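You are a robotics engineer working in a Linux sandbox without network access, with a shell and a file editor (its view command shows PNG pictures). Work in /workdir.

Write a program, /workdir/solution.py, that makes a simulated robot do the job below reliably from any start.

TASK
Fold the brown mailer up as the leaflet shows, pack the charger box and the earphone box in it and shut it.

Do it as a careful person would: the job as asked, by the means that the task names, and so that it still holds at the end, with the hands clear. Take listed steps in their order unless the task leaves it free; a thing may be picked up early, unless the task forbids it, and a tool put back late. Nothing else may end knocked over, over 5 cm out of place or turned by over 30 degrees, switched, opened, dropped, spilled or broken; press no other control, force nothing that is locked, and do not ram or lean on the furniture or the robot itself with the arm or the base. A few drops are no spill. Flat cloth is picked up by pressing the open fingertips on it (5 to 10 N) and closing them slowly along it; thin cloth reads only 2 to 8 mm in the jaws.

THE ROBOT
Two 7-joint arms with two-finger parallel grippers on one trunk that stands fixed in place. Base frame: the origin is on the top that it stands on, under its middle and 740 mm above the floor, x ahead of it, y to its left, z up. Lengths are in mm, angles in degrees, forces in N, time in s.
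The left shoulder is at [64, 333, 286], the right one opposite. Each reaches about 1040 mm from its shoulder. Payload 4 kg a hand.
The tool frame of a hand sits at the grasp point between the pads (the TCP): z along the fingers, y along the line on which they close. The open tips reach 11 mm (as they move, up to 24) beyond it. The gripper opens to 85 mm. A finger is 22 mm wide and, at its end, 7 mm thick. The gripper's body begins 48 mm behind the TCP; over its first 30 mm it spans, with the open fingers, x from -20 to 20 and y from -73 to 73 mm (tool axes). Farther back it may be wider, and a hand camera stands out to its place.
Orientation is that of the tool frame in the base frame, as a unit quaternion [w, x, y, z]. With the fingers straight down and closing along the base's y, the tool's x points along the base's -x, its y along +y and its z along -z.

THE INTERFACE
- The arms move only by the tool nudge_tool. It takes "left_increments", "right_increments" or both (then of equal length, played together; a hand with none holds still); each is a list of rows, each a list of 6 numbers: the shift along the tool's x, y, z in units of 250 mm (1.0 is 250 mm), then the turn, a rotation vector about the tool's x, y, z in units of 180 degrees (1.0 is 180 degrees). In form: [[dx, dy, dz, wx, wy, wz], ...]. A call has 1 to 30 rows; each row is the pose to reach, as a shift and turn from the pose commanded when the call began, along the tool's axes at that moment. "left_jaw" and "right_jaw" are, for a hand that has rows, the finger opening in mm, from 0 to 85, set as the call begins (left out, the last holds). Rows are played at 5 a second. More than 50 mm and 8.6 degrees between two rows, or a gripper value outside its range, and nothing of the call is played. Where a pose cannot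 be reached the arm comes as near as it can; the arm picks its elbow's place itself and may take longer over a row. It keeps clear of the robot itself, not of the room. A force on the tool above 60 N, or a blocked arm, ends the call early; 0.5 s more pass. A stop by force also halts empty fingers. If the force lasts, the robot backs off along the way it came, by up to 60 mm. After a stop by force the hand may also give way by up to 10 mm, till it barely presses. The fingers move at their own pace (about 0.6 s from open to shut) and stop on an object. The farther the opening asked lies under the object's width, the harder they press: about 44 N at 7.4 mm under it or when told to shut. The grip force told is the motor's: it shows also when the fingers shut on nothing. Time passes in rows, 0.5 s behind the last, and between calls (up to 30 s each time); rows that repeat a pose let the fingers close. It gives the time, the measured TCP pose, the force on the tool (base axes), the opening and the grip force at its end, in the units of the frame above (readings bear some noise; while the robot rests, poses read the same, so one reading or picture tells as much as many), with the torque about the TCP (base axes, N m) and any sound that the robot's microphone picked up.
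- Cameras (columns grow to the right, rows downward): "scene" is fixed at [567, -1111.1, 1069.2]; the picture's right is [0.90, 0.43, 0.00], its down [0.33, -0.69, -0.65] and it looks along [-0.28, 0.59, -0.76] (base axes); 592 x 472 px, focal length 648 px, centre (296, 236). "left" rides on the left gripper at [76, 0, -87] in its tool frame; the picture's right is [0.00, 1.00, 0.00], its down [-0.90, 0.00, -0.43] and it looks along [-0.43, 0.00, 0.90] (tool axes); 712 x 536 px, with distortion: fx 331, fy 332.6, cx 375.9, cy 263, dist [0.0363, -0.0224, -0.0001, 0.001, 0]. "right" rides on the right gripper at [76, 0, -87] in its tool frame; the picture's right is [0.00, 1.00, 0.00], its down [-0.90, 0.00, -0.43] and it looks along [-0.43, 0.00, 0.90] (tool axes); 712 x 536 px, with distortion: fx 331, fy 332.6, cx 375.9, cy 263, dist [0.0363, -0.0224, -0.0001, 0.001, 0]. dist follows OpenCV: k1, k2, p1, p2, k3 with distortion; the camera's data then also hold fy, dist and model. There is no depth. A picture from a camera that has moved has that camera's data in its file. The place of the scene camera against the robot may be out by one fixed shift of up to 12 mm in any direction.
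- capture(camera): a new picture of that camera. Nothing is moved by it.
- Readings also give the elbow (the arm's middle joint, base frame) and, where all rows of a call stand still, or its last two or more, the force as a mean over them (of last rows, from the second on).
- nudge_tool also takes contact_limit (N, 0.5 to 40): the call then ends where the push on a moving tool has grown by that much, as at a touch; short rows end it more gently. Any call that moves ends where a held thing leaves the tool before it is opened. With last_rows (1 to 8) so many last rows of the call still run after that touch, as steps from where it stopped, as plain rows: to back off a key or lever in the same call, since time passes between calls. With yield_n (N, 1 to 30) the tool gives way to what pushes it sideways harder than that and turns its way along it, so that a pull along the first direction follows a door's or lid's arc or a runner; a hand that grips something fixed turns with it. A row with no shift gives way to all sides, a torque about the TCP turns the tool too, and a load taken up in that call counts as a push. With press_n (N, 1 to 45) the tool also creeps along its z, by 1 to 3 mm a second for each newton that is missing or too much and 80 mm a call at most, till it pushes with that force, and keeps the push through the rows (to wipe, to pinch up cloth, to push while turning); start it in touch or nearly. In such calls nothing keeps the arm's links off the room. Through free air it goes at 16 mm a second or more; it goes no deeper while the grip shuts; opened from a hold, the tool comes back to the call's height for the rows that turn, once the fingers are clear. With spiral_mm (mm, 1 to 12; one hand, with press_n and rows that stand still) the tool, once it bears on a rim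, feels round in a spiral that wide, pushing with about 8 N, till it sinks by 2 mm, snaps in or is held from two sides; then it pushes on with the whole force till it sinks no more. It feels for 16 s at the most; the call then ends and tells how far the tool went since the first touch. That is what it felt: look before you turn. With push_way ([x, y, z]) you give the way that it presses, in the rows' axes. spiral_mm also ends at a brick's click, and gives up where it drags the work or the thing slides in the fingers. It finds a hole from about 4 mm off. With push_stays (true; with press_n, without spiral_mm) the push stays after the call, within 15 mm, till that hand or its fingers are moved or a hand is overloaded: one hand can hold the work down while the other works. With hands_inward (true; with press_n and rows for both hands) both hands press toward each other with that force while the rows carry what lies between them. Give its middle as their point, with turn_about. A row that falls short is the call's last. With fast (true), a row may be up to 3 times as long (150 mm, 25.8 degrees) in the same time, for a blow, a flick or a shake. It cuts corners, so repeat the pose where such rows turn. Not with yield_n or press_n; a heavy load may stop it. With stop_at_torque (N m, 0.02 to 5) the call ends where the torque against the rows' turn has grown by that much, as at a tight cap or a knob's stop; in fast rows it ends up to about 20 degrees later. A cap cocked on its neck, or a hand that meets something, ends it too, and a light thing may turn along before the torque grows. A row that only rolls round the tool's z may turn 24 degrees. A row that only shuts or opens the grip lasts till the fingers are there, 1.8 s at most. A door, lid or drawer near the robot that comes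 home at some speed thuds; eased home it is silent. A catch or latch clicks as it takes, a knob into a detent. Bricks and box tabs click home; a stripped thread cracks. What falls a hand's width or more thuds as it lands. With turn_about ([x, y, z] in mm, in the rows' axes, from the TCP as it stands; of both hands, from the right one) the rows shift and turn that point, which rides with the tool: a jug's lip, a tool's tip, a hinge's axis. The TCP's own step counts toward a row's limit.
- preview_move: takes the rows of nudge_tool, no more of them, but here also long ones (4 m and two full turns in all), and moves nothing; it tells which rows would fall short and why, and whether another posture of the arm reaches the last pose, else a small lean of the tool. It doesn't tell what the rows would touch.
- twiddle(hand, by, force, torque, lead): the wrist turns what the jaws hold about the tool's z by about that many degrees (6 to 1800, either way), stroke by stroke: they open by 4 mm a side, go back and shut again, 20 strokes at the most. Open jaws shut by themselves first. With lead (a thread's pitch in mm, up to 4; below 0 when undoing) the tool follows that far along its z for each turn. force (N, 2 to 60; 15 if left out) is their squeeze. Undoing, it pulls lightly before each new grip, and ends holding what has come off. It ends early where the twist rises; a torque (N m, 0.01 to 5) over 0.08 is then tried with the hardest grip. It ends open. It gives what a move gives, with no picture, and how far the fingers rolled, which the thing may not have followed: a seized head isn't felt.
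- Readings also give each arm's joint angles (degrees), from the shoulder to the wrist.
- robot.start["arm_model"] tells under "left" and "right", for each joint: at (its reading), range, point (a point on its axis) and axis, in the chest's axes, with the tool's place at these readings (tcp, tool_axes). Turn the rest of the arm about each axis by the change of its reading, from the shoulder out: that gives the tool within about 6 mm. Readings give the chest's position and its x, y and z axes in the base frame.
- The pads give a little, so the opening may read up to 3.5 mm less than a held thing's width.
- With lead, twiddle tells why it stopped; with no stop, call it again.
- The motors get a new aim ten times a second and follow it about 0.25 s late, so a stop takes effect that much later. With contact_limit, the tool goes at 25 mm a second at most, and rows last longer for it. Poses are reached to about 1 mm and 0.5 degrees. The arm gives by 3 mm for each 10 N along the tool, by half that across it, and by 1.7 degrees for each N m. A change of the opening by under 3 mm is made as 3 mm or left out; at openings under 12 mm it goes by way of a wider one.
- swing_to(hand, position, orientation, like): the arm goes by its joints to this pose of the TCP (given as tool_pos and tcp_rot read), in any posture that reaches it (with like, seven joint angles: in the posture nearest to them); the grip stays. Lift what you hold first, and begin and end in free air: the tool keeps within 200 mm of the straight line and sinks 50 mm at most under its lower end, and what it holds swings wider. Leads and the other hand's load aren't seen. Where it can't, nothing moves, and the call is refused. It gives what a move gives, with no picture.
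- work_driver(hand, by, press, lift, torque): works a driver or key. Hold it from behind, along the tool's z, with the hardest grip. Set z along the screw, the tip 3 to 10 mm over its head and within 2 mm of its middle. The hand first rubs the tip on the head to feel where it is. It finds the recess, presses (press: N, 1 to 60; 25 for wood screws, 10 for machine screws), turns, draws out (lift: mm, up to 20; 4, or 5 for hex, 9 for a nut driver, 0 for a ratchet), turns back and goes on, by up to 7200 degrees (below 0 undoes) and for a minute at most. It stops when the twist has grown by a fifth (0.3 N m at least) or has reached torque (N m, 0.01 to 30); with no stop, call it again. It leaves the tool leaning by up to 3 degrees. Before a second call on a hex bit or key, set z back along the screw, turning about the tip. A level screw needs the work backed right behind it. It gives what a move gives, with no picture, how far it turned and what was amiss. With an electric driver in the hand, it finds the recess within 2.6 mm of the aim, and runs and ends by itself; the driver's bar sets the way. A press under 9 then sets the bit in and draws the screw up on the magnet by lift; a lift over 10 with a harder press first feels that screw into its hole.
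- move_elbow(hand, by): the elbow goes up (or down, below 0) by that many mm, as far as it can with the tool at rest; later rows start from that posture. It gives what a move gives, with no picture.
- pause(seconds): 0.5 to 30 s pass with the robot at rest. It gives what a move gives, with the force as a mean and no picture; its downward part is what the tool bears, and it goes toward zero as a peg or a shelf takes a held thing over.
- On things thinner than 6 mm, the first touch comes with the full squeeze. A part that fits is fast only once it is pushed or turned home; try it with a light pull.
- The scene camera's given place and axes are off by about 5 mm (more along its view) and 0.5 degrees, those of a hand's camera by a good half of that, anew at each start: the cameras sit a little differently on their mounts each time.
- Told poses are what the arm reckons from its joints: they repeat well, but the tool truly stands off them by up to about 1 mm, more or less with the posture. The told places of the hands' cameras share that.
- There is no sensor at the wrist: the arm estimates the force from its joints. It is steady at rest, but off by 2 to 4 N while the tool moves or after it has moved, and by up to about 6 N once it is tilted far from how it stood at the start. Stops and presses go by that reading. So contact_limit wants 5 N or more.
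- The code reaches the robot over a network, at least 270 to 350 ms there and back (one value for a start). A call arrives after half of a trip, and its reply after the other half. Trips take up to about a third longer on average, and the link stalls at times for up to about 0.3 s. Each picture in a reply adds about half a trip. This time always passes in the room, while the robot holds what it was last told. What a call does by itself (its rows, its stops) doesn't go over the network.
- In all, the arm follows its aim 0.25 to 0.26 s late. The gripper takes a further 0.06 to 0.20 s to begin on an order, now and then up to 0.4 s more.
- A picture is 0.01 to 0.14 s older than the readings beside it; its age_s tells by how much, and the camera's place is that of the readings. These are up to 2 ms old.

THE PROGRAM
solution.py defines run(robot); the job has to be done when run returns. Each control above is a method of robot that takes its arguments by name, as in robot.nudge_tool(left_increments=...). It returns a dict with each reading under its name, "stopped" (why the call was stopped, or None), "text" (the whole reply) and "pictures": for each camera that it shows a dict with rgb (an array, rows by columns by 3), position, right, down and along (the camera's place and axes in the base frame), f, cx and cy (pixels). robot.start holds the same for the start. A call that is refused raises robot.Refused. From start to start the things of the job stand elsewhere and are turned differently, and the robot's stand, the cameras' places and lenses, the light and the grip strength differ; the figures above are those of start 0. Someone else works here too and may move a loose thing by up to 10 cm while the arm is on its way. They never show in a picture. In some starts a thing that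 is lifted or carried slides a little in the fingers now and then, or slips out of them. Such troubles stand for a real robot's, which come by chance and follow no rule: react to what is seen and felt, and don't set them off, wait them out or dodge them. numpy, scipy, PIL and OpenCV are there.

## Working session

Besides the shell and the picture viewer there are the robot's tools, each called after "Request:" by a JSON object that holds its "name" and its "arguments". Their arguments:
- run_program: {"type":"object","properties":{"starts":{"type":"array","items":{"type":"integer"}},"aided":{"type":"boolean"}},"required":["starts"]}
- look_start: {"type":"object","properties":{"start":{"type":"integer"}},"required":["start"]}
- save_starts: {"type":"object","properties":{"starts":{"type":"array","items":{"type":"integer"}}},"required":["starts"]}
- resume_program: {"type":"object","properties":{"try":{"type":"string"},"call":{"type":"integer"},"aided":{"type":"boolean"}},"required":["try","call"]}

Start 0 reads:
time_s: 0.0
left_tool_pos: [375.8, -13.9, 240.9]
left_tcp_rot: [0.0, 0.001, 1.0, -0.001]
left_contact_force: [0.0, 0.0, 0.0]
left_torque: [0.0, 0.0, 0.0]
left_finger_gap: 85.3
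left_grasp_force: 0.0
left_joint angles: [49.7, 24.5, 3.6, 87.6, -1.6, 67.9, 134.3]
left_elbow: [176.8, 200.0, 668.9]
right_tool_pos: [400.8, -482.9, 292.7]
right_tcp_rot: [0.0, 0.001, 1.0, 0.0]
right_contact_force: [0.0, 0.0, 0.0]
right_torque: [0.0, 0.0, 0.0]
right_finger_gap: 85.3
right_grasp_force: 0.2
right_joint angles: [12.7, 11.9, 45.4, 99.1, -8.8, 72.6, -145.3]
right_elbow: [150.1, -317.0, 697.1]
chest position: [-0.1, -0.1, 286.0]
chest axes: [[1.0, -0.0004, 0.0], [0.0004, 1.0, 0.0], [0.0, 0.0, 1.0]]
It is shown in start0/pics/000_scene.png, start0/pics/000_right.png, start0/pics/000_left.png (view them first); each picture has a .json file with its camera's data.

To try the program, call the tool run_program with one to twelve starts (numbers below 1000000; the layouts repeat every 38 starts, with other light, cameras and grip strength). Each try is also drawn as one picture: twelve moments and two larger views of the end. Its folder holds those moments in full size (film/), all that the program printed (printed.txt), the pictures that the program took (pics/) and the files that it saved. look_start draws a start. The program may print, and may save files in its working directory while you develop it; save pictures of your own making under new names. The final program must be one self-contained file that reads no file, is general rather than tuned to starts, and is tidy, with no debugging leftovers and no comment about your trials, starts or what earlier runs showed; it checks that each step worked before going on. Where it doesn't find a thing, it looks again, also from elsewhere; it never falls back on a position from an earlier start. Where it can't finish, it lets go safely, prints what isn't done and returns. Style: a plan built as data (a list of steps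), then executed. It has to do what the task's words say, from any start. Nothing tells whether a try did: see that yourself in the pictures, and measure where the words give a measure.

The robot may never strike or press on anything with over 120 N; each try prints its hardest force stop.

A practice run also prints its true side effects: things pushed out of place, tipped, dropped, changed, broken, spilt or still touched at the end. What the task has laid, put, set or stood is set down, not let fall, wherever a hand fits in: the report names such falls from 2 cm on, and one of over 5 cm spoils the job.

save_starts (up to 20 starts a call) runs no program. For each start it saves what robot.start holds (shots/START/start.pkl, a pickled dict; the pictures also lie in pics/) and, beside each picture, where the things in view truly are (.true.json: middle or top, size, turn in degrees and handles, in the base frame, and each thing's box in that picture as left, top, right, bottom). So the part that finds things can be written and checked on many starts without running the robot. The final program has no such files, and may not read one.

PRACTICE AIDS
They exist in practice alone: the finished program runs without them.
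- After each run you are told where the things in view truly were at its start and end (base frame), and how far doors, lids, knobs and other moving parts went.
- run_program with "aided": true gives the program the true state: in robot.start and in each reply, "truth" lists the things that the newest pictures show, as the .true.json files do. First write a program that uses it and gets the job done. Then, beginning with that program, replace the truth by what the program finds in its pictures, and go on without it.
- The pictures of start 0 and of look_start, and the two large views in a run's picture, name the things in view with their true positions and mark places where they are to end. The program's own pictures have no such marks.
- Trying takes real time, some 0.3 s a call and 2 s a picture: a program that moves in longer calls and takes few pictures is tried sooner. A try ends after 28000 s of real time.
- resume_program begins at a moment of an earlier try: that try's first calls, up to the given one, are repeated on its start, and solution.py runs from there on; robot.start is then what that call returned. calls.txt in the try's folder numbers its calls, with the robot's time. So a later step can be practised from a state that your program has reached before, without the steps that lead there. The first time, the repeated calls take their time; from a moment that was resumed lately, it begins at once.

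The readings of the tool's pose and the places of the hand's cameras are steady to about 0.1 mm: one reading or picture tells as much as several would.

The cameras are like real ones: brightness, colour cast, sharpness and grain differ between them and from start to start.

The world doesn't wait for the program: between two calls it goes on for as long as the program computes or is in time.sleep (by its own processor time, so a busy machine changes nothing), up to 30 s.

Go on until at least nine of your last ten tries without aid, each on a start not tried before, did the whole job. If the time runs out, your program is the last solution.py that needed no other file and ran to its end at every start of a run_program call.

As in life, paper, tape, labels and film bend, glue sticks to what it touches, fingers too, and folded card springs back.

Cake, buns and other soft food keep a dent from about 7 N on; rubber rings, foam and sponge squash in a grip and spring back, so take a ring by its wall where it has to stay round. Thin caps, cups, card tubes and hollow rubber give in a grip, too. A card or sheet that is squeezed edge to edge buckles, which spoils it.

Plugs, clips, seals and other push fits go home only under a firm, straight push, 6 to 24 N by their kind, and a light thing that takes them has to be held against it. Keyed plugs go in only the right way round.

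```bash
cd /workdir; ls -laR . | head -50; cat start0/pics/*.json; nproc; free -g; python3 -c "import cv2,scipy,numpy;print(cv2.__version__,scipy.__version__,numpy.__version__)"; pip list 2>/dev/null
```

```text
.:
total 16
drwxr-xr-x  4 agent agent 4096 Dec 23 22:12 .
drwxr-xr-x 22 root  root  4096 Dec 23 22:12 ..
drwxr-xr-x  2 agent agent 4096 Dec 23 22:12 pics
drwxr-xr-x  3 agent agent 4096 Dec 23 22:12 start0

./pics:
total 8
drwxr-xr-x 2 agent agent 4096 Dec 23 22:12 .
drwxr-xr-x 4 agent agent 4096 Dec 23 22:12 ..

./start0:
total 12
drwxr-xr-x 3 agent agent 4096 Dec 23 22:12 .
drwxr-xr-x 4 agent agent 4096 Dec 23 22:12 ..
drwxr-xr-x 2 agent agent 4096 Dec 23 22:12 pics

./start0/pics:
total 1164
drwxr-xr-x 2 agent agent   4096 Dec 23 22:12 .
drwxr-xr-x 3 agent agent   4096 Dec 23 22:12 ..
-rw-r--r-- 1 agent agent    271 Jan  1  1970 000_left.json
-rw-r--r-- 1 agent agent 400856 Jan  1  1970 000_left.png
-rw-r--r-- 1 agent agent    273 Jan  1  1970 000_right.json
-rw-r--r-- 1 agent agent 375813 Jan  1  1970 000_right.png
-rw-r--r-- 1 agent agent    196 Jan  1  1970 000_scene.json
-rw-r--r-- 1 agent agent 391889 Jan  1  1970 000_scene.png
{"position": [300.1, -13.0, 327.8], "right": [0.0004, 1.0, -0.0024], "down": [0.9026, 0.0007, 0.4304], "along": [0.4304, -0.0024, -0.9026], "f": 331.0, "cx": 375.9, "cy": 263.0, "fy": 332.6, "dist": [0.0363, -0.0224, -0.0001, 0.001, 0], "model": "radial", "age_s": 0.117}{"position": [324.5, -483.2, 379.7], "right": [-0.0009, 1.0, -0.0013], "down": [0.9027, 0.0013, 0.4303], "along": [0.4303, -0.0007, -0.9027], "f": 331.0, "cx": 375.9, "cy": 263.0, "fy": 332.6, "dist": [0.0363, -0.0224, -0.0001, 0.001, 0], "model": "radial", "age_s": 0.106}{"position": [567.0, -1111.1, 1069.2], "right": [0.9034, 0.4288, 0.0], "down": [0.3261, -0.687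, -0.6494], "along": [-0.2785, 0.5866, -0.7605], "f": 648.4, "cx": 296.0, "cy": 236.0, "age_s": 0.089}2
               total        used        free      shared  buff/cache   available
Mem:               3           0           3           0           0           3
Swap:              0           0           0
4.12.0 1.16.1 2.3.5
```

View /workdir/start0/pics/000_scene.png

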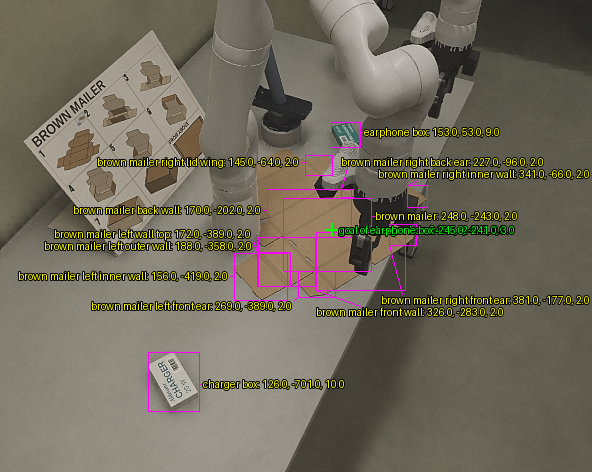

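View /workdir/start0/pics/000_left.png

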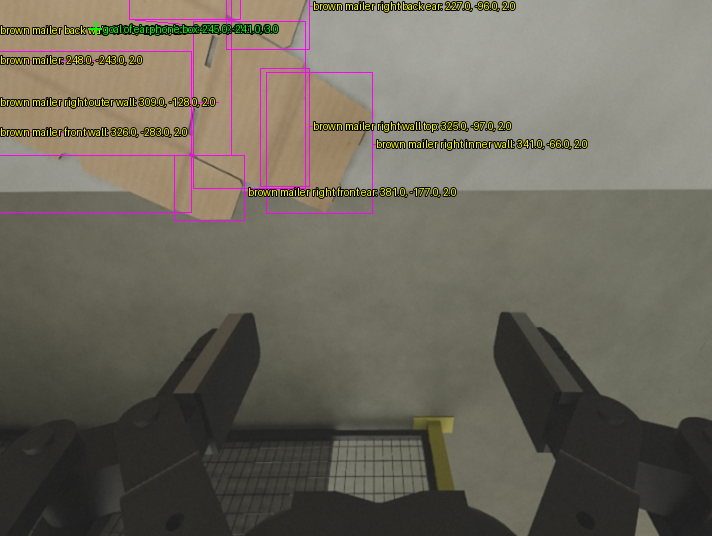

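View /workdir/start0/pics/000_right.png

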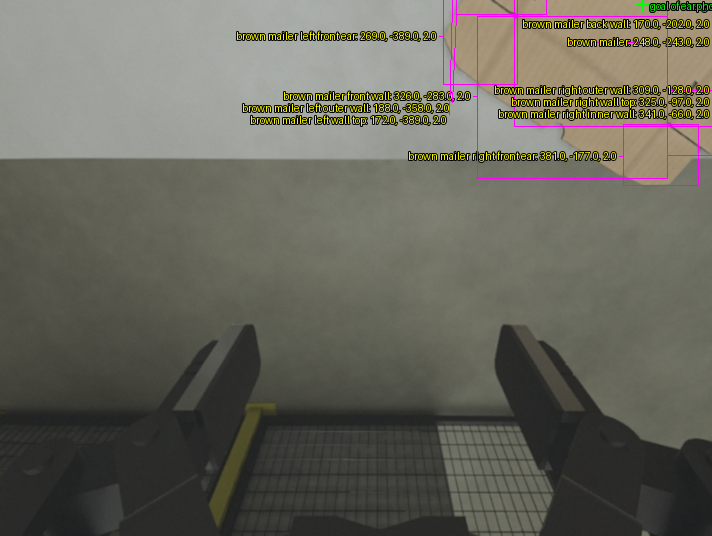

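Request:
{"name": "save_starts", "arguments": {"starts": [0,1,2,3,4,5,6,7,8,9,10,11,12,13,14,15,16,17,18,19]}}

```text
shots/0: start.pkl, pics/000_scene.true.json, pics/000_right.true.json, pics/000_left.true.json
shots/1: start.pkl, pics/000_scene.true.json, pics/000_right.true.json, pics/000_left.true.json
shots/2: start.pkl, pics/000_scene.true.json, pics/000_right.true.json, pics/000_left.true.json
shots/3: start.pkl, pics/000_scene.true.json, pics/000_right.true.json, pics/000_left.true.json
shots/4: start.pkl, pics/000_scene.true.json, pics/000_right.true.json, pics/000_left.true.json
shots/5: start.pkl, pics/000_scene.true.json, pics/000_right.true.json, pics/000_left.true.json
shots/6: start.pkl, pics/000_scene.true.json, pics/000_right.true.json, pics/000_left.true.json
shots/7: start.pkl, pics/000_scene.true.json, pics/000_right.true.json, pics/000_left.true.json
shots/8: start.pkl, pics/000_scene.true.json, pics/000_right.true.json, pics/000_left.true.json
shots/9: start.pkl, pics/000_scene.true.json, pics/000_right.true.json, pics/000_left.true.json
shots/10: start.pkl, pics/000_scene.true.json, pics/000_right.true.json, pics/000_left.true.json
shots/11: start.pkl, pics/000_scene.true.json, pics/000_right.true.json, pics/000_left.true.json
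shots/12: start.pkl, pics/000_scene.true.json, pics/000_right.true.json, pics/000_left.true.json
shots/13: start.pkl, pics/000_scene.true.json, pics/000_right.true.json, pics/000_left.true.json
shots/14: start.pkl, pics/000_scene.true.json, pics/000_right.true.json, pics/000_left.true.json
shots/15: start.pkl, pics/000_scene.true.json, pics/000_right.true.json, pics/000_left.true.json
shots/16: start.pkl, pics/000_scene.true.json, pics/000_right.true.json, pics/000_left.true.json
shots/17: start.pkl, pics/000_scene.true.json, pics/000_right.true.json, pics/000_left.true.json
shots/18: start.pkl, pics/000_scene.true.json, pics/000_right.true.json, pics/000_left.true.json
shots/19: start.pkl, pics/000_scene.true.json, pics/000_right.true.json, pics/000_left.true.json
```

Request:
{"name": "save_starts", "arguments": {"starts": [20,21,22,23,24,25,26,27,28,29,30,31,32,33,34,35,36,37]}}

```text
shots/20: start.pkl, pics/000_scene.true.json, pics/000_right.true.json, pics/000_left.true.json
shots/21: start.pkl, pics/000_scene.true.json, pics/000_right.true.json, pics/000_left.true.json
shots/22: start.pkl, pics/000_scene.true.json, pics/000_right.true.json, pics/000_left.true.json
shots/23: start.pkl, pics/000_scene.true.json, pics/000_right.true.json, pics/000_left.true.json
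shots/24: start.pkl, pics/000_scene.true.json, pics/000_right.true.json, pics/000_left.true.json
shots/25: start.pkl, pics/000_scene.true.json, pics/000_right.true.json, pics/000_left.true.json
shots/26: start.pkl, pics/000_scene.true.json, pics/000_right.true.json, pics/000_left.true.json
shots/27: start.pkl, pics/000_scene.true.json, pics/000_right.true.json, pics/000_left.true.json
shots/28: start.pkl, pics/000_scene.true.json, pics/000_right.true.json, pics/000_left.true.json
shots/29: start.pkl, pics/000_scene.true.json, pics/000_right.true.json, pics/000_left.true.json
shots/30: start.pkl, pics/000_scene.true.json, pics/000_right.true.json, pics/000_left.true.json
shots/31: start.pkl, pics/000_scene.true.json, pics/000_right.true.json, pics/000_left.true.json
shots/32: start.pkl, pics/000_scene.true.json, pics/000_right.true.json, pics/000_left.true.json
shots/33: start.pkl, pics/000_scene.true.json, pics/000_right.true.json, pics/000_left.true.json
shots/34: start.pkl, pics/000_scene.true.json, pics/000_right.true.json, pics/000_left.true.json
shots/35: start.pkl, pics/000_scene.true.json, pics/000_right.true.json, pics/000_left.true.json
shots/36: start.pkl, pics/000_scene.true.json, pics/000_right.true.json, pics/000_left.true.json
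shots/37: start.pkl, pics/000_scene.true.json, pics/000_right.true.json, pics/000_left.true.json
```

```bash
cd /workdir; ls -R shots/0; cat shots/0/pics/000_scene.true.json; python3 -c "
import pickle
d=pickle.load(open('shots/0/start.pkl','rb'))
for k,v in d.items():
    if k!='pictures': print(k,':',v)
print({k:{a:(b if a!='rgb' else b.shape) for a,b in v.items()} for k,v in d['pictures'].items()})
"
```

```text
shots/0:
pics
start.pkl

shots/0/pics:
000_left.json
000_left.png
000_left.true.json
000_right.json
000_right.png
000_right.true.json
000_scene.json
000_scene.png
000_scene.true.json
{"time_s": 0.0, "things": [{"name": "brown mailer", "centre": [248.0, -243.0, 2.0], "size": [196.0, 113.0, 3.0], "yaw": 62.0, "tilt": 0, "foot_top_z": [0.0, 3.0], "box": [283, 198, 371, 271]}, {"name": "charger box", "centre": [126.0, -701.0, 10.0], "size": [98.0, 52.0, 20.0], "yaw": 148.0, "tilt": 0, "foot_top_z": [0.0, 20.0], "box": [148, 352, 199, 411]}, {"name": "brown mailer inside", "top": [245.0, -241.0, 3.0], "size": [152.0, 86.0], "yaw": 62.0}, {"name": "earphone box", "centre": [153.0, 53.0, 9.0], "size": [78.0, 50.0, 18.0], "yaw": -46.0, "tilt": 0, "foot_top_z": [0.0, 18.0], "box": [331, 122, 360, 147]}, {"name": "brown mailer right inner wall", "centre": [341.0, -66.0, 2.0], "handles": [[351.0, -46.0, 2.0]], "moves": "turns", "axis": [0.89, -0.46, 0.0], "pivot": [326.0, -94.0, 2.0], "now": 0.0, "shut_open": [90.0, 0.0], "box": [407, 185, 427, 207]}, {"name": "brown mailer right wall top", "centre": [325.0, -97.0, 2.0], "moves": "turns", "axis": [0.89, -0.46, 0.0], "pivot": [323.0, -100.0, 2.0], "now": 0.0, "shut_open": [90.0, 0.0]}, {"name": "brown mailer right outer wall", "centre": [309.0, -128.0, 2.0], "moves": "turns", "axis": [0.89, -0.46, 0.0], "pivot": [294.0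, -156.0, 2.0], "now": -0.0, "shut_open": [90.0, 0.0]}, {"name": "brown mailer right front ear", "centre": [381.0, -177.0, 2.0], "handles": [[386.0, -158.0, 2.0]], "moves": "turns", "axis": [0.89, -0.46, 0.0], "pivot": [371.0, -200.0, 2.0], "now": -0.0, "shut_open": [90.0, 0.0], "box": [389, 224, 416, 245]}, {"name": "brown mailer right back ear", "centre": [227.0, -96.0, 2.0], "handles": [[240.0, -81.0, 2.0]], "moves": "turns", "axis": [0.89, -0.46, 0.0], "pivot": [214.0, -117.0, 2.0], "now": 0.0, "shut_open": [90.0, 0.0], "box": [341, 189, 353, 197]}, {"name": "brown mailer left front ear", "centre": [269.0, -389.0, 2.0], "handles": [[257.0, -405.0, 2.0]], "moves": "turns", "axis": [-0.89, 0.46, 0.0], "pivot": [283.0, -368.0, 2.0], "now": -0.0, "shut_open": [90.0, 0.0], "box": [298, 271, 335, 297]}, {"name": "brown mailer right lid wing", "centre": [145.0, -64.0, 2.0], "handles": [[145.0, -38.0, 2.0]], "moves": "turns", "axis": [0.89, -0.46, 0.0], "pivot": [136.0, -85.0, 2.0], "now": 0.0, "shut_open": [90.0, 0.0], "box": [305, 155, 332, 175]}, {"name": "brown mailer front wall", "centre": [326.0, -283.0, 2.0], "moves": "turns", "axis": [-0.46, -0.89, 0.0], "pivot": [298.0, -269.0, 2.0], "now": 0.0, "shut_open": [90.0, 0.0], "box": [316, 232, 405, 290]}, {"name": "brown mailer back wall", "centre": [170.0, -202.0, 2.0], "moves": "turns", "axis": [0.46, 0.89, 0.0], "pivot": [198.0, -216.0, 2.0], "now": -0.0, "shut_open": [90.0, 0.0], "box": [267, 189, 351, 237]}, {"name": "brown mailer left outer wall", "centre": [188.0, -358.0, 2.0], "moves": "turns", "axis": [-0.89, 0.46, 0.0], "pivot": [202.0, -330.0, 2.0], "now": -0.0, "shut_open": [90.0, 0.0], "box": [258, 237, 315, 286]}, {"name": "brown mailer left wall top", "centre": [172.0, -389.0, 2.0], "moves": "turns", "axis":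 [-0.89, 0.46, 0.0], "pivot": [173.0, -386.0, 2.0], "now": 0.0, "shut_open": [90.0, 0.0], "box": [257, 252, 290, 286]}, {"name": "brown mailer left inner wall", "centre": [156.0, -419.0, 2.0], "handles": [[145.0, -440.0, 2.0]], "moves": "turns", "axis": [-0.89, 0.46, 0.0], "pivot": [170.0, -392.0, 2.0], "now": 0.0, "shut_open": [90.0, 0.0], "box": [234, 253, 287, 300]}]}stopped : None
text : time_s: 0.0
left_tool_pos: [375.8, -13.9, 240.9]
left_tcp_rot: [0.0, 0.001, 1.0, -0.001]
left_contact_force: [0.0, 0.0, 0.0]
left_torque: [0.0, 0.0, 0.0]
left_finger_gap: 85.3
left_grasp_force: 0.0
left_joint angles: [49.7, 24.5, 3.6, 87.6, -1.6, 67.9, 134.3]
left_elbow: [176.8, 200.0, 668.9]
right_tool_pos: [400.8, -482.9, 292.7]
right_tcp_rot: [0.0, 0.001, 1.0, 0.0]
right_contact_force: [0.0, 0.0, 0.0]
right_torque: [0.0, 0.0, 0.0]
right_finger_gap: 85.3
right_grasp_force: 0.2
right_joint angles: [12.7, 11.9, 45.4, 99.1, -8.8, 72.6, -145.3]
right_elbow: [150.1, -317.0, 697.1]
chest position: [-0.1, -0.1, 286.0]
chest axes: [[1.0, -0.0004, 0.0], [0.0004, 1.0, 0.0], [0.0, 0.0, 1.0]]
time_s : 0.0
left_tool_pos : [375.8, -13.9, 240.9]
left_tcp_rot : [0.0, 0.001, 1.0, -0.001]
left_contact_force : [0.0, 0.0, 0.0]
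left_torque : [0.0, 0.0, 0.0]
left_finger_gap : 85.3
left_grasp_force : 0.0
left_joint angles : [49.7, 24.5, 3.6, 87.6, -1.6, 67.9, 134.3]
left_elbow : [176.8, 200.0, 668.9]
right_tool_pos : [400.8, -482.9, 292.7]
right_tcp_rot : [0.0, 0.001, 1.0, 0.0]
right_contact_force : [0.0, 0.0, 0.0]
right_torque : [0.0, 0.0, 0.0]
right_finger_gap : 85.3
right_grasp_force : 0.2
right_joint angles : [12.7, 11.9, 45.4, 99.1, -8.8, 72.6, -145.3]
right_elbow : [150.1, -317.0, 697.1]
chest position : [-0.1, -0.1, 286.0]
chest axes : [[1.0, -0.0004, 0.0], [0.0004, 1.0, 0.0], [0.0, 0.0, 1.0]]
arm_model : {'left': {'at': [49.67, 24.48, 3.6, 87.61, -1.65, 67.86, 134.32], 'range': [[-175.0, 175.0], [-126.0, 126.0], [-175.0, 175.0], [2.0, 145.0], [-175.0, 175.0], [-117.0, 117.0], [-175.0, 175.0]], 'point': [[60.0, 330.0, -128.3], [64.1, 333.5, 0.0], [125.4, 271.2, 191.5], [177.2, 200.3, 382.8], [307.3, 57.4, 304.4], [375.7, -13.1, 264.7], [375.7, -13.5, 97.3]], 'axis': [[0.0, 0.0, -1.0], [0.7623, 0.6472, 0.0], [0.2682, -0.3159, 0.9101], [0.7238, 0.6896, 0.026], [0.6464, -0.6643, -0.3752], [0.7165, 0.6976, -0.0006], [0.0008, -0.0017, -1.0]], 'slides': [False, False, False, False, False, False, False], 'tcp': [375.8, -13.7, -44.8], 'tool_axes': [[-1.0, 0.0015, -0.0008], [0.0015, 1.0, -0.0017], [0.0008, -0.0017, -1.0]]}, 'right': {'at': [12.71, 11.9, 45.41, 99.08, -8.84, 72.63, -145.3], 'range': [[-175.0, 175.0], [-126.0, 126.0], [-175.0, 175.0], [2.0, 145.0], [-175.0, 175.0], [-117.0, 117.0], [-175.0, 175.0]], 'point': [[60.0, -330.0, -128.3], [61.2, -335.2, 0.0], [104.9, -331.9, 205.9], [150.6, -317.0, 410.8], [317.5, -425.0, 347.9], [400.7, -482.5, 316.3], [400.9, -482.5, 148.9]], 'axis': [[0.0, 0.0, 1.0], [-0.22, 0.9755, 0.0], [-0.2012, -0.0454, -0.9785], [0.5253, 0.8381, -0.1469], [-0.7846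, 0.5439, 0.2975], [0.5696, 0.8219, -0.0003], [-0.0007, 0.0008, 1.0]], 'slides': [False, False, False, False, False, False, False], 'tcp': [401.0, -482.6, 6.8], 'tool_axes': [[-1.0, 0.0005, -0.0007], [0.0005, 1.0, -0.0008], [0.0007, -0.0008, -1.0]]}}
{'scene': {'position': array([  567. , -1111.1,  1069.2]), 'right': array([0.9034, 0.4288, 0.    ]), 'down': array([ 0.3261, -0.687 , -0.6494]), 'along': array([-0.2785,  0.5866, -0.7605]), 'f': 648.4, 'cx': 296.0, 'cy': 236.0, 'age_s': 0.089, 'rgb': (472, 592, 3)}, 'right': {'position': array([ 324.5, -483.2,  379.7]), 'right': array([-9.0e-04,  1.0e+00, -1.3e-03]), 'down': array([0.9027, 0.0013, 0.4303]), 'along': array([ 4.303e-01, -7.000e-04, -9.027e-01]), 'f': 331.0, 'cx': 375.9, 'cy': 263.0, 'fy': 332.6, 'dist': array([ 0.0363, -0.0224, -0.0001,  0.001 ,  0.    ]), 'model': 'radial', 'age_s': 0.106, 'rgb': (536, 712, 3)}, 'left': {'position': array([300.1, -13. , 327.8]), 'right': array([ 4.0e-04,  1.0e+00, -2.4e-03]), 'down': array([9.026e-01, 7.000e-04, 4.304e-01]), 'along': array([ 0.4304, -0.0024, -0.9026]), 'f': 331.0, 'cx': 375.9, 'cy': 263.0, 'fy': 332.6, 'dist': array([ 0.0363, -0.0224, -0.0001,  0.001 ,  0.    ]), 'model': 'radial', 'age_s': 0.117, 'rgb': (536, 712, 3)}}
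```

```bash
cd /workdir; python3 -c "
import pickle,json,numpy as np,cv2
ims=[]
for s in range(38):
    d=pickle.load(open(f'shots/{s}/start.pkl','rb'))
    t=json.load(open(f'shots/{s}/pics/000_scene.true.json'))['things']
    T={x['name']:x for x in t}
    print(s,[ (n[:7],T[n]['centre'][:2],T[n]['size'],T[n]['yaw']) for n in ['brown mailer','charger box','earphone box'] if n in T], T.get('brown mailer back wall',{}).get('centre'), [n for n in T if 'brown' not in n and 'box' not in n], d['left_tool_pos'],d['right_tool_pos'],d['chest position'])
    ims.append(d['pictures']['scene']['rgb'][:,:,::-1])
    print('   ',d['pictures']['scene']['position'],ims[-1].shape,d['pictures']['left']['rgb'].shape,d['pictures']['left']['f'])
for k in range(0,36,9):
    m=np.vstack([np.hstack([cv2.resize(ims[k+3*i+j],(592,472)) for j in range(3)]) for i in range(3)])
    cv2.imwrite(f'/tmp/m{k}.png',m)
cv2.imwrite('/tmp/leaf.png',cv2.resize(ims[0][20:260,10:230],None,fx=4,fy=4,interpolation=cv2.INTER_CUBIC))
"
```

```text
0 [('brown m', [248.0, -243.0], [196.0, 113.0, 3.0], 62.0), ('charger', [126.0, -701.0], [98.0, 52.0, 20.0], 148.0), ('earphon', [153.0, 53.0], [78.0, 50.0, 18.0], -46.0)] [170.0, -202.0, 2.0] [] [375.8, -13.9, 240.9] [400.8, -482.9, 292.7] [-0.1, -0.1, 286.0]
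    [  567.  -1111.1  1069.2] (472, 592, 3) (536, 712, 3) 331.0
1 [('brown m', [203.0, -221.0], [196.0, 113.0, 3.0], 78.0), ('charger', [240.0, -520.0], [98.0, 52.0, 20.0], 161.0), ('earphon', [157.0, 249.0], [78.0, 50.0, 18.0], -140.0)] None [] [537.4, -79.4, 301.9] [437.1, -451.6, 286.5] [-0.2, 0.0, 285.7]
    [ 93.9 603.5 745.4] (472, 592, 3) (536, 712, 3) 331.0
2 [('brown m', [239.0, 397.0], [196.0, 113.0, 3.0], -151.0), ('charger', [516.0, 734.0], [98.0, 52.0, 20.0], 68.0), ('earphon', [0.0, 170.0], [78.0, 50.0, 18.0], 25.0)] [282.0, 320.0, 2.0] ['mailer leaflet'] [422.9, 437.3, 253.3] [369.7, 69.9, 245.6] [0.1, 0.1, 285.8]
    [1211.8 1480.4 1202.2] (472, 592, 3) (536, 712, 3) 331.0
3 [('brown m', [170.0, 25.0], [196.0, 113.0, 3.0], 84.0), ('charger', [252.0, -360.0], [98.0, 52.0, 20.0], 64.0), ('earphon', [179.0, 335.0], [78.0, 50.0, 18.0], -36.0)] [82.0, 35.0, 2.0] [] [429.2, 166.0, 250.6] [439.5, -136.4, 250.8] [-0.0, 0.2, 286.0]
    [  580.2 -1282.8  1181.5] (472, 592, 3) (536, 712, 3) 331.0
4 [('brown m', [231.0, 289.0], [196.0, 113.0, 3.0], 59.0), ('charger', [160.0, -120.0], [98.0, 52.0, 20.0], 135.0), ('earphon', [89.0, 605.0], [78.0, 50.0, 18.0], -93.0)] None [] [65.3, 801.5, 296.6] [451.3, 88.8, 289.5] [-0.0, -0.1, 285.6]
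    [ 662.4 -376.4  635.1] (472, 592, 3) (536, 712, 3) 331.0
5 [('brown m', [166.0, -28.0], [196.0, 113.0, 3.0], 92.0), ('charger', [210.0, -335.0], [98.0, 52.0, 20.0], -141.0), ('earphon', [13.0, 224.0], [78.0, 50.0, 18.0], -137.0)] None [] [534.5, 96.4, 255.0] [484.7, -364.6, 248.1] [-0.1, -0.0, 285.8]
    [309.  220.5 988.2] (472, 592, 3) (536, 712, 3) 331.0
6 [('brown m', [224.0, 64.0], [196.0, 113.0, 3.0], 57.0), ('charger', [18.0, -229.0], [98.0, 52.0, 20.0], 14.0), ('earphon', [182.0, 334.0], [78.0, 50.0, 18.0], 122.0)] [150.0, 112.0, 2.0] [] [432.0, 329.1, 259.3] [375.9, -6.9, 328.4] [-0.2, 0.1, 285.8]
    [ 844.6 -738.4  797.3] (472, 592, 3) (536, 712, 3) 331.0
7 [('brown m', [230.0, -406.0], [196.0, 113.0, 3.0], -54.0), ('charger', [96.0, -102.0], [98.0, 52.0, 20.0], 64.0), ('earphon', [603.0, -584.0], [78.0, 50.0, 18.0], -9.0)] [302.0, -355.0, 2.0] ['mailer leaflet'] [375.8, -23.9, 261.0] [429.1, -617.9, 282.5] [0.1, 0.0, 285.8]
    [  587.7 -1604.2  1217.8] (472, 592, 3) (536, 712, 3) 331.0
8 [('brown m', [218.0, 257.0], [196.0, 113.0, 3.0], 77.0), ('charger', [84.0, -109.0], [98.0, 52.0, 20.0], -104.0), ('earphon', [78.0, 663.0], [78.0, 50.0, 18.0], -134.0)] [132.0, 277.0, 2.0] [] [393.1, 510.0, 288.4] [375.9, 22.1, 235.0] [-0.0, -0.1, 285.8]
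    [ 396.  -448.4  698.5] (472, 592, 3) (536, 712, 3) 331.0
9 [('brown m', [192.0, -82.0], [196.0, 113.0, 3.0], 120.0), ('charger', [251.0, -406.0], [98.0, 52.0, 20.0], -174.0), ('earphon', [161.0, 254.0], [78.0, 50.0, 18.0], -9.0)] [115.0, -126.0, 2.0] [] [375.0, 31.2, 279.5] [468.9, -490.4, 242.7] [0.0, 0.0, 285.8]
    [ 340.5 -138.7 1086.8] (472, 592, 3) (536, 712, 3) 331.0
10 [('brown m', [255.0, -416.0], [196.0, 113.0, 3.0], -65.0), ('charger', [160.0, -51.0], [98.0, 52.0, 20.0], 81.0), ('earphon', [495.0, -569.0], [78.0, 50.0, 18.0], -77.0)] [335.0, -378.0, 2.0] ['mailer leaflet'] [538.9, -64.8, 301.8] [417.8, -467.9, 322.8] [0.2, -0.0, 285.8]
    [ 569.  -905.3  777.1] (472, 592, 3) (536, 712, 3) 331.0
11 [('brown m', [257.0, -313.0], [196.0, 113.0, 3.0], 114.0), ('charger', [147.0, -620.0], [98.0, 52.0, 20.0], -44.0), ('earphon', [42.0, -165.0], [78.0, 50.0, 18.0], -103.0)] None [] [376.0, -11.2, 242.5] [64.7, -801.1, 274.8] [-0.0, 0.0, 285.8]
    [  388.4 -1148.8   595.9] (472, 592, 3) (536, 712, 3) 331.0
12 [('brown m', [231.0, 245.0], [196.0, 113.0, 3.0], 55.0), ('charger', [119.0, -56.0], [98.0, 52.0, 20.0], 114.0), ('earphon', [73.0, 760.0], [78.0, 50.0, 18.0], -111.0)] [159.0, 296.0, 2.0] [] [447.6, 475.3, 286.5] [375.7, 22.0, 341.3] [0.1, -0.1, 285.8]
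    [ 489.1  287.1 1054.1] (472, 592, 3) (536, 712, 3) 331.0
13 [('brown m', [143.0, 152.0], [196.0, 113.0, 3.0], -104.0), ('charger', [61.0, 560.0], [98.0, 52.0, 20.0], 131.0), ('earphon', [293.0, -124.0], [78.0, 50.0, 18.0], 126.0)] [229.0, 131.0, 2.0] ['mailer leaflet'] [413.8, 492.3, 301.1] [376.1, 2.0, 237.2] [0.0, -0.0, 285.7]
    [-324.1 -407.4  642.6] (472, 592, 3) (536, 712, 3) 331.0
14 [('brown m', [269.0, -85.0], [196.0, 113.0, 3.0], 72.0), ('charger', [275.0, -467.0], [98.0, 52.0, 20.0], -6.0), ('earphon', [16.0, 157.0], [78.0, 50.0, 18.0], 177.0)] [185.0, -59.0, 2.0] [] [371.7, -57.9, 255.1] [456.7, -483.6, 333.0] [-0.1, 0.1, 285.8]
    [1207.8 1199.3 1468.4] (472, 592, 3) (536, 712, 3) 331.0
15 [('brown m', [285.0, -453.0], [196.0, 113.0, 3.0], -35.0), ('charger', [106.0, -71.0], [98.0, 52.0, 20.0], -130.0), ('earphon', [568.0, -608.0], [78.0, 50.0, 18.0], 161.0)] [336.0, -381.0, 2.0] ['mailer leaflet'] [373.7, -38.3, 328.5] [495.2, -545.7, 267.4] [0.1, -0.1, 285.9]
    [  731.1 -1733.6   990.7] (472, 592, 3) (536, 712, 3) 331.0
16 [('brown m', [214.0, 439.0], [196.0, 113.0, 3.0], -150.0), ('charger', [653.0, 528.0], [98.0, 52.0, 20.0], -166.0), ('earphon', [126.0, 80.0], [78.0, 50.0, 18.0], -104.0)] [258.0, 363.0, 2.0] ['mailer leaflet'] [463.7, 591.4, 241.7] [375.4, 22.0, 310.6] [-0.0, -0.0, 285.9]
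    [ 460.2 1585.9  592.4] (472, 592, 3) (536, 712, 3) 331.0
17 [('brown m', [188.0, -275.0], [196.0, 113.0, 3.0], 85.0), ('charger', [268.0, -619.0], [98.0, 52.0, 20.0], 10.0), ('earphon', [112.0, 135.0], [78.0, 50.0, 18.0], 92.0)] None [] [451.0, -89.0, 269.5] [172.4, -661.0, 317.9] [0.1, -0.1, 285.9]
    [600.6 443.6 727.7] (472, 592, 3) (536, 712, 3) 331.0
18 [('brown m', [299.0, -380.0], [196.0, 113.0, 3.0], -68.0), ('charger', [95.0, -81.0], [98.0, 52.0, 20.0], -129.0), ('earphon', [552.0, -504.0], [78.0, 50.0, 18.0], 109.0)] [380.0, -347.0, 2.0] ['mailer leaflet'] [454.0, -74.7, 342.3] [445.5, -597.7, 313.2] [-0.0, -0.1, 285.8]
    [  460.3 -1038.8   566.1] (472, 592, 3) (536, 712, 3) 331.0
19 [('brown m', [202.0, -252.0], [196.0, 113.0, 3.0], 87.0), ('charger', [230.0, -580.0], [98.0, 52.0, 20.0], -72.0), ('earphon', [32.0, 127.0], [78.0, 50.0, 18.0], 170.0)] None [] [542.7, -31.4, 299.1] [452.0, -601.7, 251.8] [-0.0, -0.1, 285.8]
    [301.6 291.1 896.5] (472, 592, 3) (536, 712, 3) 331.0
20 [('brown m', [191.0, -137.0], [196.0, 113.0, 3.0], 112.0), ('charger', [234.0, -559.0], [98.0, 52.0, 20.0], 132.0), ('earphon', [72.0, 166.0], [78.0, 50.0, 18.0], -34.0)] None [] [452.4, -80.1, 288.3] [429.4, -611.9, 270.4] [-0.0, -0.1, 285.8]
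    [ 319.4 -193.8 1095.3] (472, 592, 3) (536, 712, 3) 331.0
21 [('brown m', [74.0, -163.0], [196.0, 113.0, 3.0], -86.0), ('charger', [278.0, 199.0], [98.0, 52.0, 20.0], 132.0), ('earphon', [392.0, -468.0], [78.0, 50.0, 18.0], 142.0)] [162.0, -157.0, 2.0] ['mailer leaflet'] [372.0, -54.5, 334.9] [470.7, -538.9, 301.2] [0.0, 0.1, 285.9]
    [-388.2  292.8  843.1] (472, 592, 3) (536, 712, 3) 331.0
22 [('brown m', [286.0, -411.0], [196.0, 113.0, 3.0], -79.0), ('charger', [145.0, -134.0], [98.0, 52.0, 20.0], -37.0), ('earphon', [582.0, -580.0], [78.0, 50.0, 18.0], -149.0)] [373.0, -395.0, 2.0] ['mailer leaflet'] [542.6, -27.7, 300.0] [454.3, -626.6, 297.7] [0.1, 0.0, 285.5]
    [-633.  -262.5 1469.3] (472, 592, 3) (536, 712, 3) 331.0
23 [('brown m', [110.0, -161.0], [196.0, 113.0, 3.0], -106.0), ('charger', [146.0, 201.0], [98.0, 52.0, 20.0], 133.0), ('earphon', [5.0, -448.0], [78.0, 50.0, 18.0], -59.0)] [194.0, -185.0, 2.0] ['mailer leaflet'] [373.9, -47.4, 263.4] [445.1, -483.0, 315.0] [0.1, -0.0, 285.8]
    [-77.9 415.4 940.7] (472, 592, 3) (536, 712, 3) 331.0
24 [('brown m', [256.0, -310.0], [196.0, 113.0, 3.0], -117.0), ('charger', [102.0, 70.0], [98.0, 52.0, 20.0], -137.0), ('earphon', [551.0, -562.0], [78.0, 50.0, 18.0], 72.0)] [335.0, -350.0, 2.0] ['mailer leaflet'] [542.6, -36.3, 298.9] [411.3, -606.7, 278.4] [0.1, -0.0, 285.7]
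    [-296.7 -137.3  863.4] (472, 592, 3) (536, 712, 3) 331.0
25 [('brown m', [168.0, 194.0], [196.0, 113.0, 3.0], 88.0), ('charger', [17.0, -159.0], [98.0, 52.0, 20.0], -29.0), ('earphon', [184.0, 546.0], [78.0, 50.0, 18.0], 113.0)] [80.0, 196.0, 2.0] [] [64.9, 801.8, 298.0] [370.7, 65.4, 262.2] [0.0, -0.1, 285.9]
    [ 443.4 1031.8  746.1] (472, 592, 3) (536, 712, 3) 331.0
26 [('brown m', [244.0, -176.0], [196.0, 113.0, 3.0], 60.0), ('charger', [295.0, -483.0], [98.0, 52.0, 20.0], -36.0), ('earphon', [129.0, 209.0], [78.0, 50.0, 18.0], -77.0)] None [] [543.0, -16.7, 303.3] [421.8, -475.1, 322.8] [-0.0, -0.2, 285.9]
    [734.1 414.6 677.7] (472, 592, 3) (536, 712, 3) 331.0
27 [('brown m', [251.0, -406.0], [196.0, 113.0, 3.0], -8.0), ('charger', [119.0, -106.0], [98.0, 52.0, 20.0], -69.0), ('earphon', [576.0, -573.0], [78.0, 50.0, 18.0], 38.0)] [264.0, -319.0, 2.0] ['mailer leaflet'] [453.8, -73.8, 342.7] [492.9, -524.7, 281.1] [0.1, -0.1, 285.8]
    [ 425.8 -867.2  848.8] (472, 592, 3) (536, 712, 3) 331.0
28 [('brown m', [252.0, 456.0], [196.0, 113.0, 3.0], -158.0), ('charger', [513.0, 698.0], [98.0, 52.0, 20.0], 25.0), ('earphon', [99.0, 165.0], [78.0, 50.0, 18.0], -177.0)] [285.0, 374.0, 2.0] ['mailer leaflet'] [360.2, 513.2, 336.5] [373.4, 44.0, 246.6] [-0.1, -0.1, 285.7]
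    [ 530.5 1015.2  849.2] (472, 592, 3) (536, 712, 3) 331.0
29 [('brown m', [225.0, -241.0], [196.0, 113.0, 3.0], 53.0), ('charger', [16.0, 129.0], [98.0, 52.0, 20.0], -28.0), ('earphon', [212.0, -519.0], [78.0, 50.0, 18.0], -175.0)] None ['mailer leaflet'] [541.0, -52.4, 315.6] [502.0, -530.1, 250.1] [0.2, -0.0, 285.8]
    [-321.1  821.8 1452.2] (472, 592, 3) (536, 712, 3) 331.0
30 [('brown m', [218.0, -23.0], [196.0, 113.0, 3.0], 101.0), ('charger', [233.0, -390.0], [98.0, 52.0, 20.0], -38.0), ('earphon', [69.0, 160.0], [78.0, 50.0, 18.0], 177.0)] [131.0, -40.0, 2.0] [] [456.7, 51.5, 265.4] [445.7, -447.2, 241.4] [0.0, 0.2, 285.8]
    [ 804.  -543.1 1156.3] (472, 592, 3) (536, 712, 3) 331.0
31 [('brown m', [259.0, 207.0], [196.0, 113.0, 3.0], 101.0), ('charger', [84.0, -185.0], [98.0, 52.0, 20.0], -50.0), ('earphon', [236.0, 593.0], [78.0, 50.0, 18.0], -47.0)] [172.0, 190.0, 2.0] [] [445.7, 606.6, 255.8] [374.5, 31.6, 246.0] [0.1, -0.1, 285.6]
    [ 645.5 -698.1  960.6] (472, 592, 3) (536, 712, 3) 331.0
32 [('brown m', [171.0, 32.0], [196.0, 113.0, 3.0], 50.0), ('charger', [197.0, -376.0], [98.0, 52.0, 20.0], -17.0), ('earphon', [171.0, 351.0], [78.0, 50.0, 18.0], 6.0)] None [] [454.5, 298.3, 238.0] [430.2, -163.3, 339.9] [-0.3, -0.2, 285.7]
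    [ 919.4 -771.4  856. ] (472, 592, 3) (536, 712, 3) 331.0
33 [('brown m', [217.0, 165.0], [196.0, 113.0, 3.0], 112.0), ('charger', [16.0, -195.0], [98.0, 52.0, 20.0], -147.0), ('earphon', [14.0, 470.0], [78.0, 50.0, 18.0], -54.0)] [136.0, 132.0, 2.0] [] [427.2, 619.2, 288.6] [371.1, 59.4, 251.3] [0.0, -0.1, 285.7]
    [ 672.1 -424.2  699.5] (472, 592, 3) (536, 712, 3) 331.0
34 [('brown m', [248.0, 461.0], [196.0, 113.0, 3.0], -120.0), ('charger', [478.0, 658.0], [98.0, 52.0, 20.0], -165.0), ('earphon', [66.0, 137.0], [78.0, 50.0, 18.0], -159.0)] [324.0, 417.0, 2.0] ['mailer leaflet'] [395.4, 606.2, 293.8] [376.3, 1.1, 297.3] [0.0, -0.0, 285.8]
    [ 349.  1223.9  442.7] (472, 592, 3) (536, 712, 3) 331.0
35 [('brown m', [279.0, -416.0], [196.0, 113.0, 3.0], -24.0), ('charger', [164.0, 47.0], [98.0, 52.0, 20.0], -91.0), ('earphon', [494.0, -627.0], [78.0, 50.0, 18.0], -48.0)] [315.0, -336.0, 2.0] ['mailer leaflet'] [374.8, -33.1, 253.5] [405.1, -503.3, 283.1] [0.2, -0.1, 285.7]
    [  406.3 -1073.5   749.6] (472, 592, 3) (536, 712, 3) 331.0
36 [('brown m', [258.0, -216.0], [196.0, 113.0, 3.0], 59.0), ('charger', [233.0, -515.0], [98.0, 52.0, 20.0], -52.0)] [182.0, -170.0, 2.0] [] [452.0, -83.2, 313.3] [483.7, -517.3, 271.5] [-0.0, -0.3, 285.7]
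    [ 547.2  -82.4 1347.2] (472, 592, 3) (536, 712, 3) 331.0
37 [('brown m', [180.0, -119.0], [196.0, 113.0, 3.0], 77.0), ('charger', [206.0, -641.0], [98.0, 52.0, 20.0], -19.0), ('earphon', [139.0, 223.0], [78.0, 50.0, 18.0], -12.0)] None [] [542.4, -31.7, 314.4] [206.6, -781.1, 286.7] [-0.0, -0.0, 285.9]
    [ 388.1 -414.8 1122.3] (472, 592, 3) (536, 712, 3) 331.0
```

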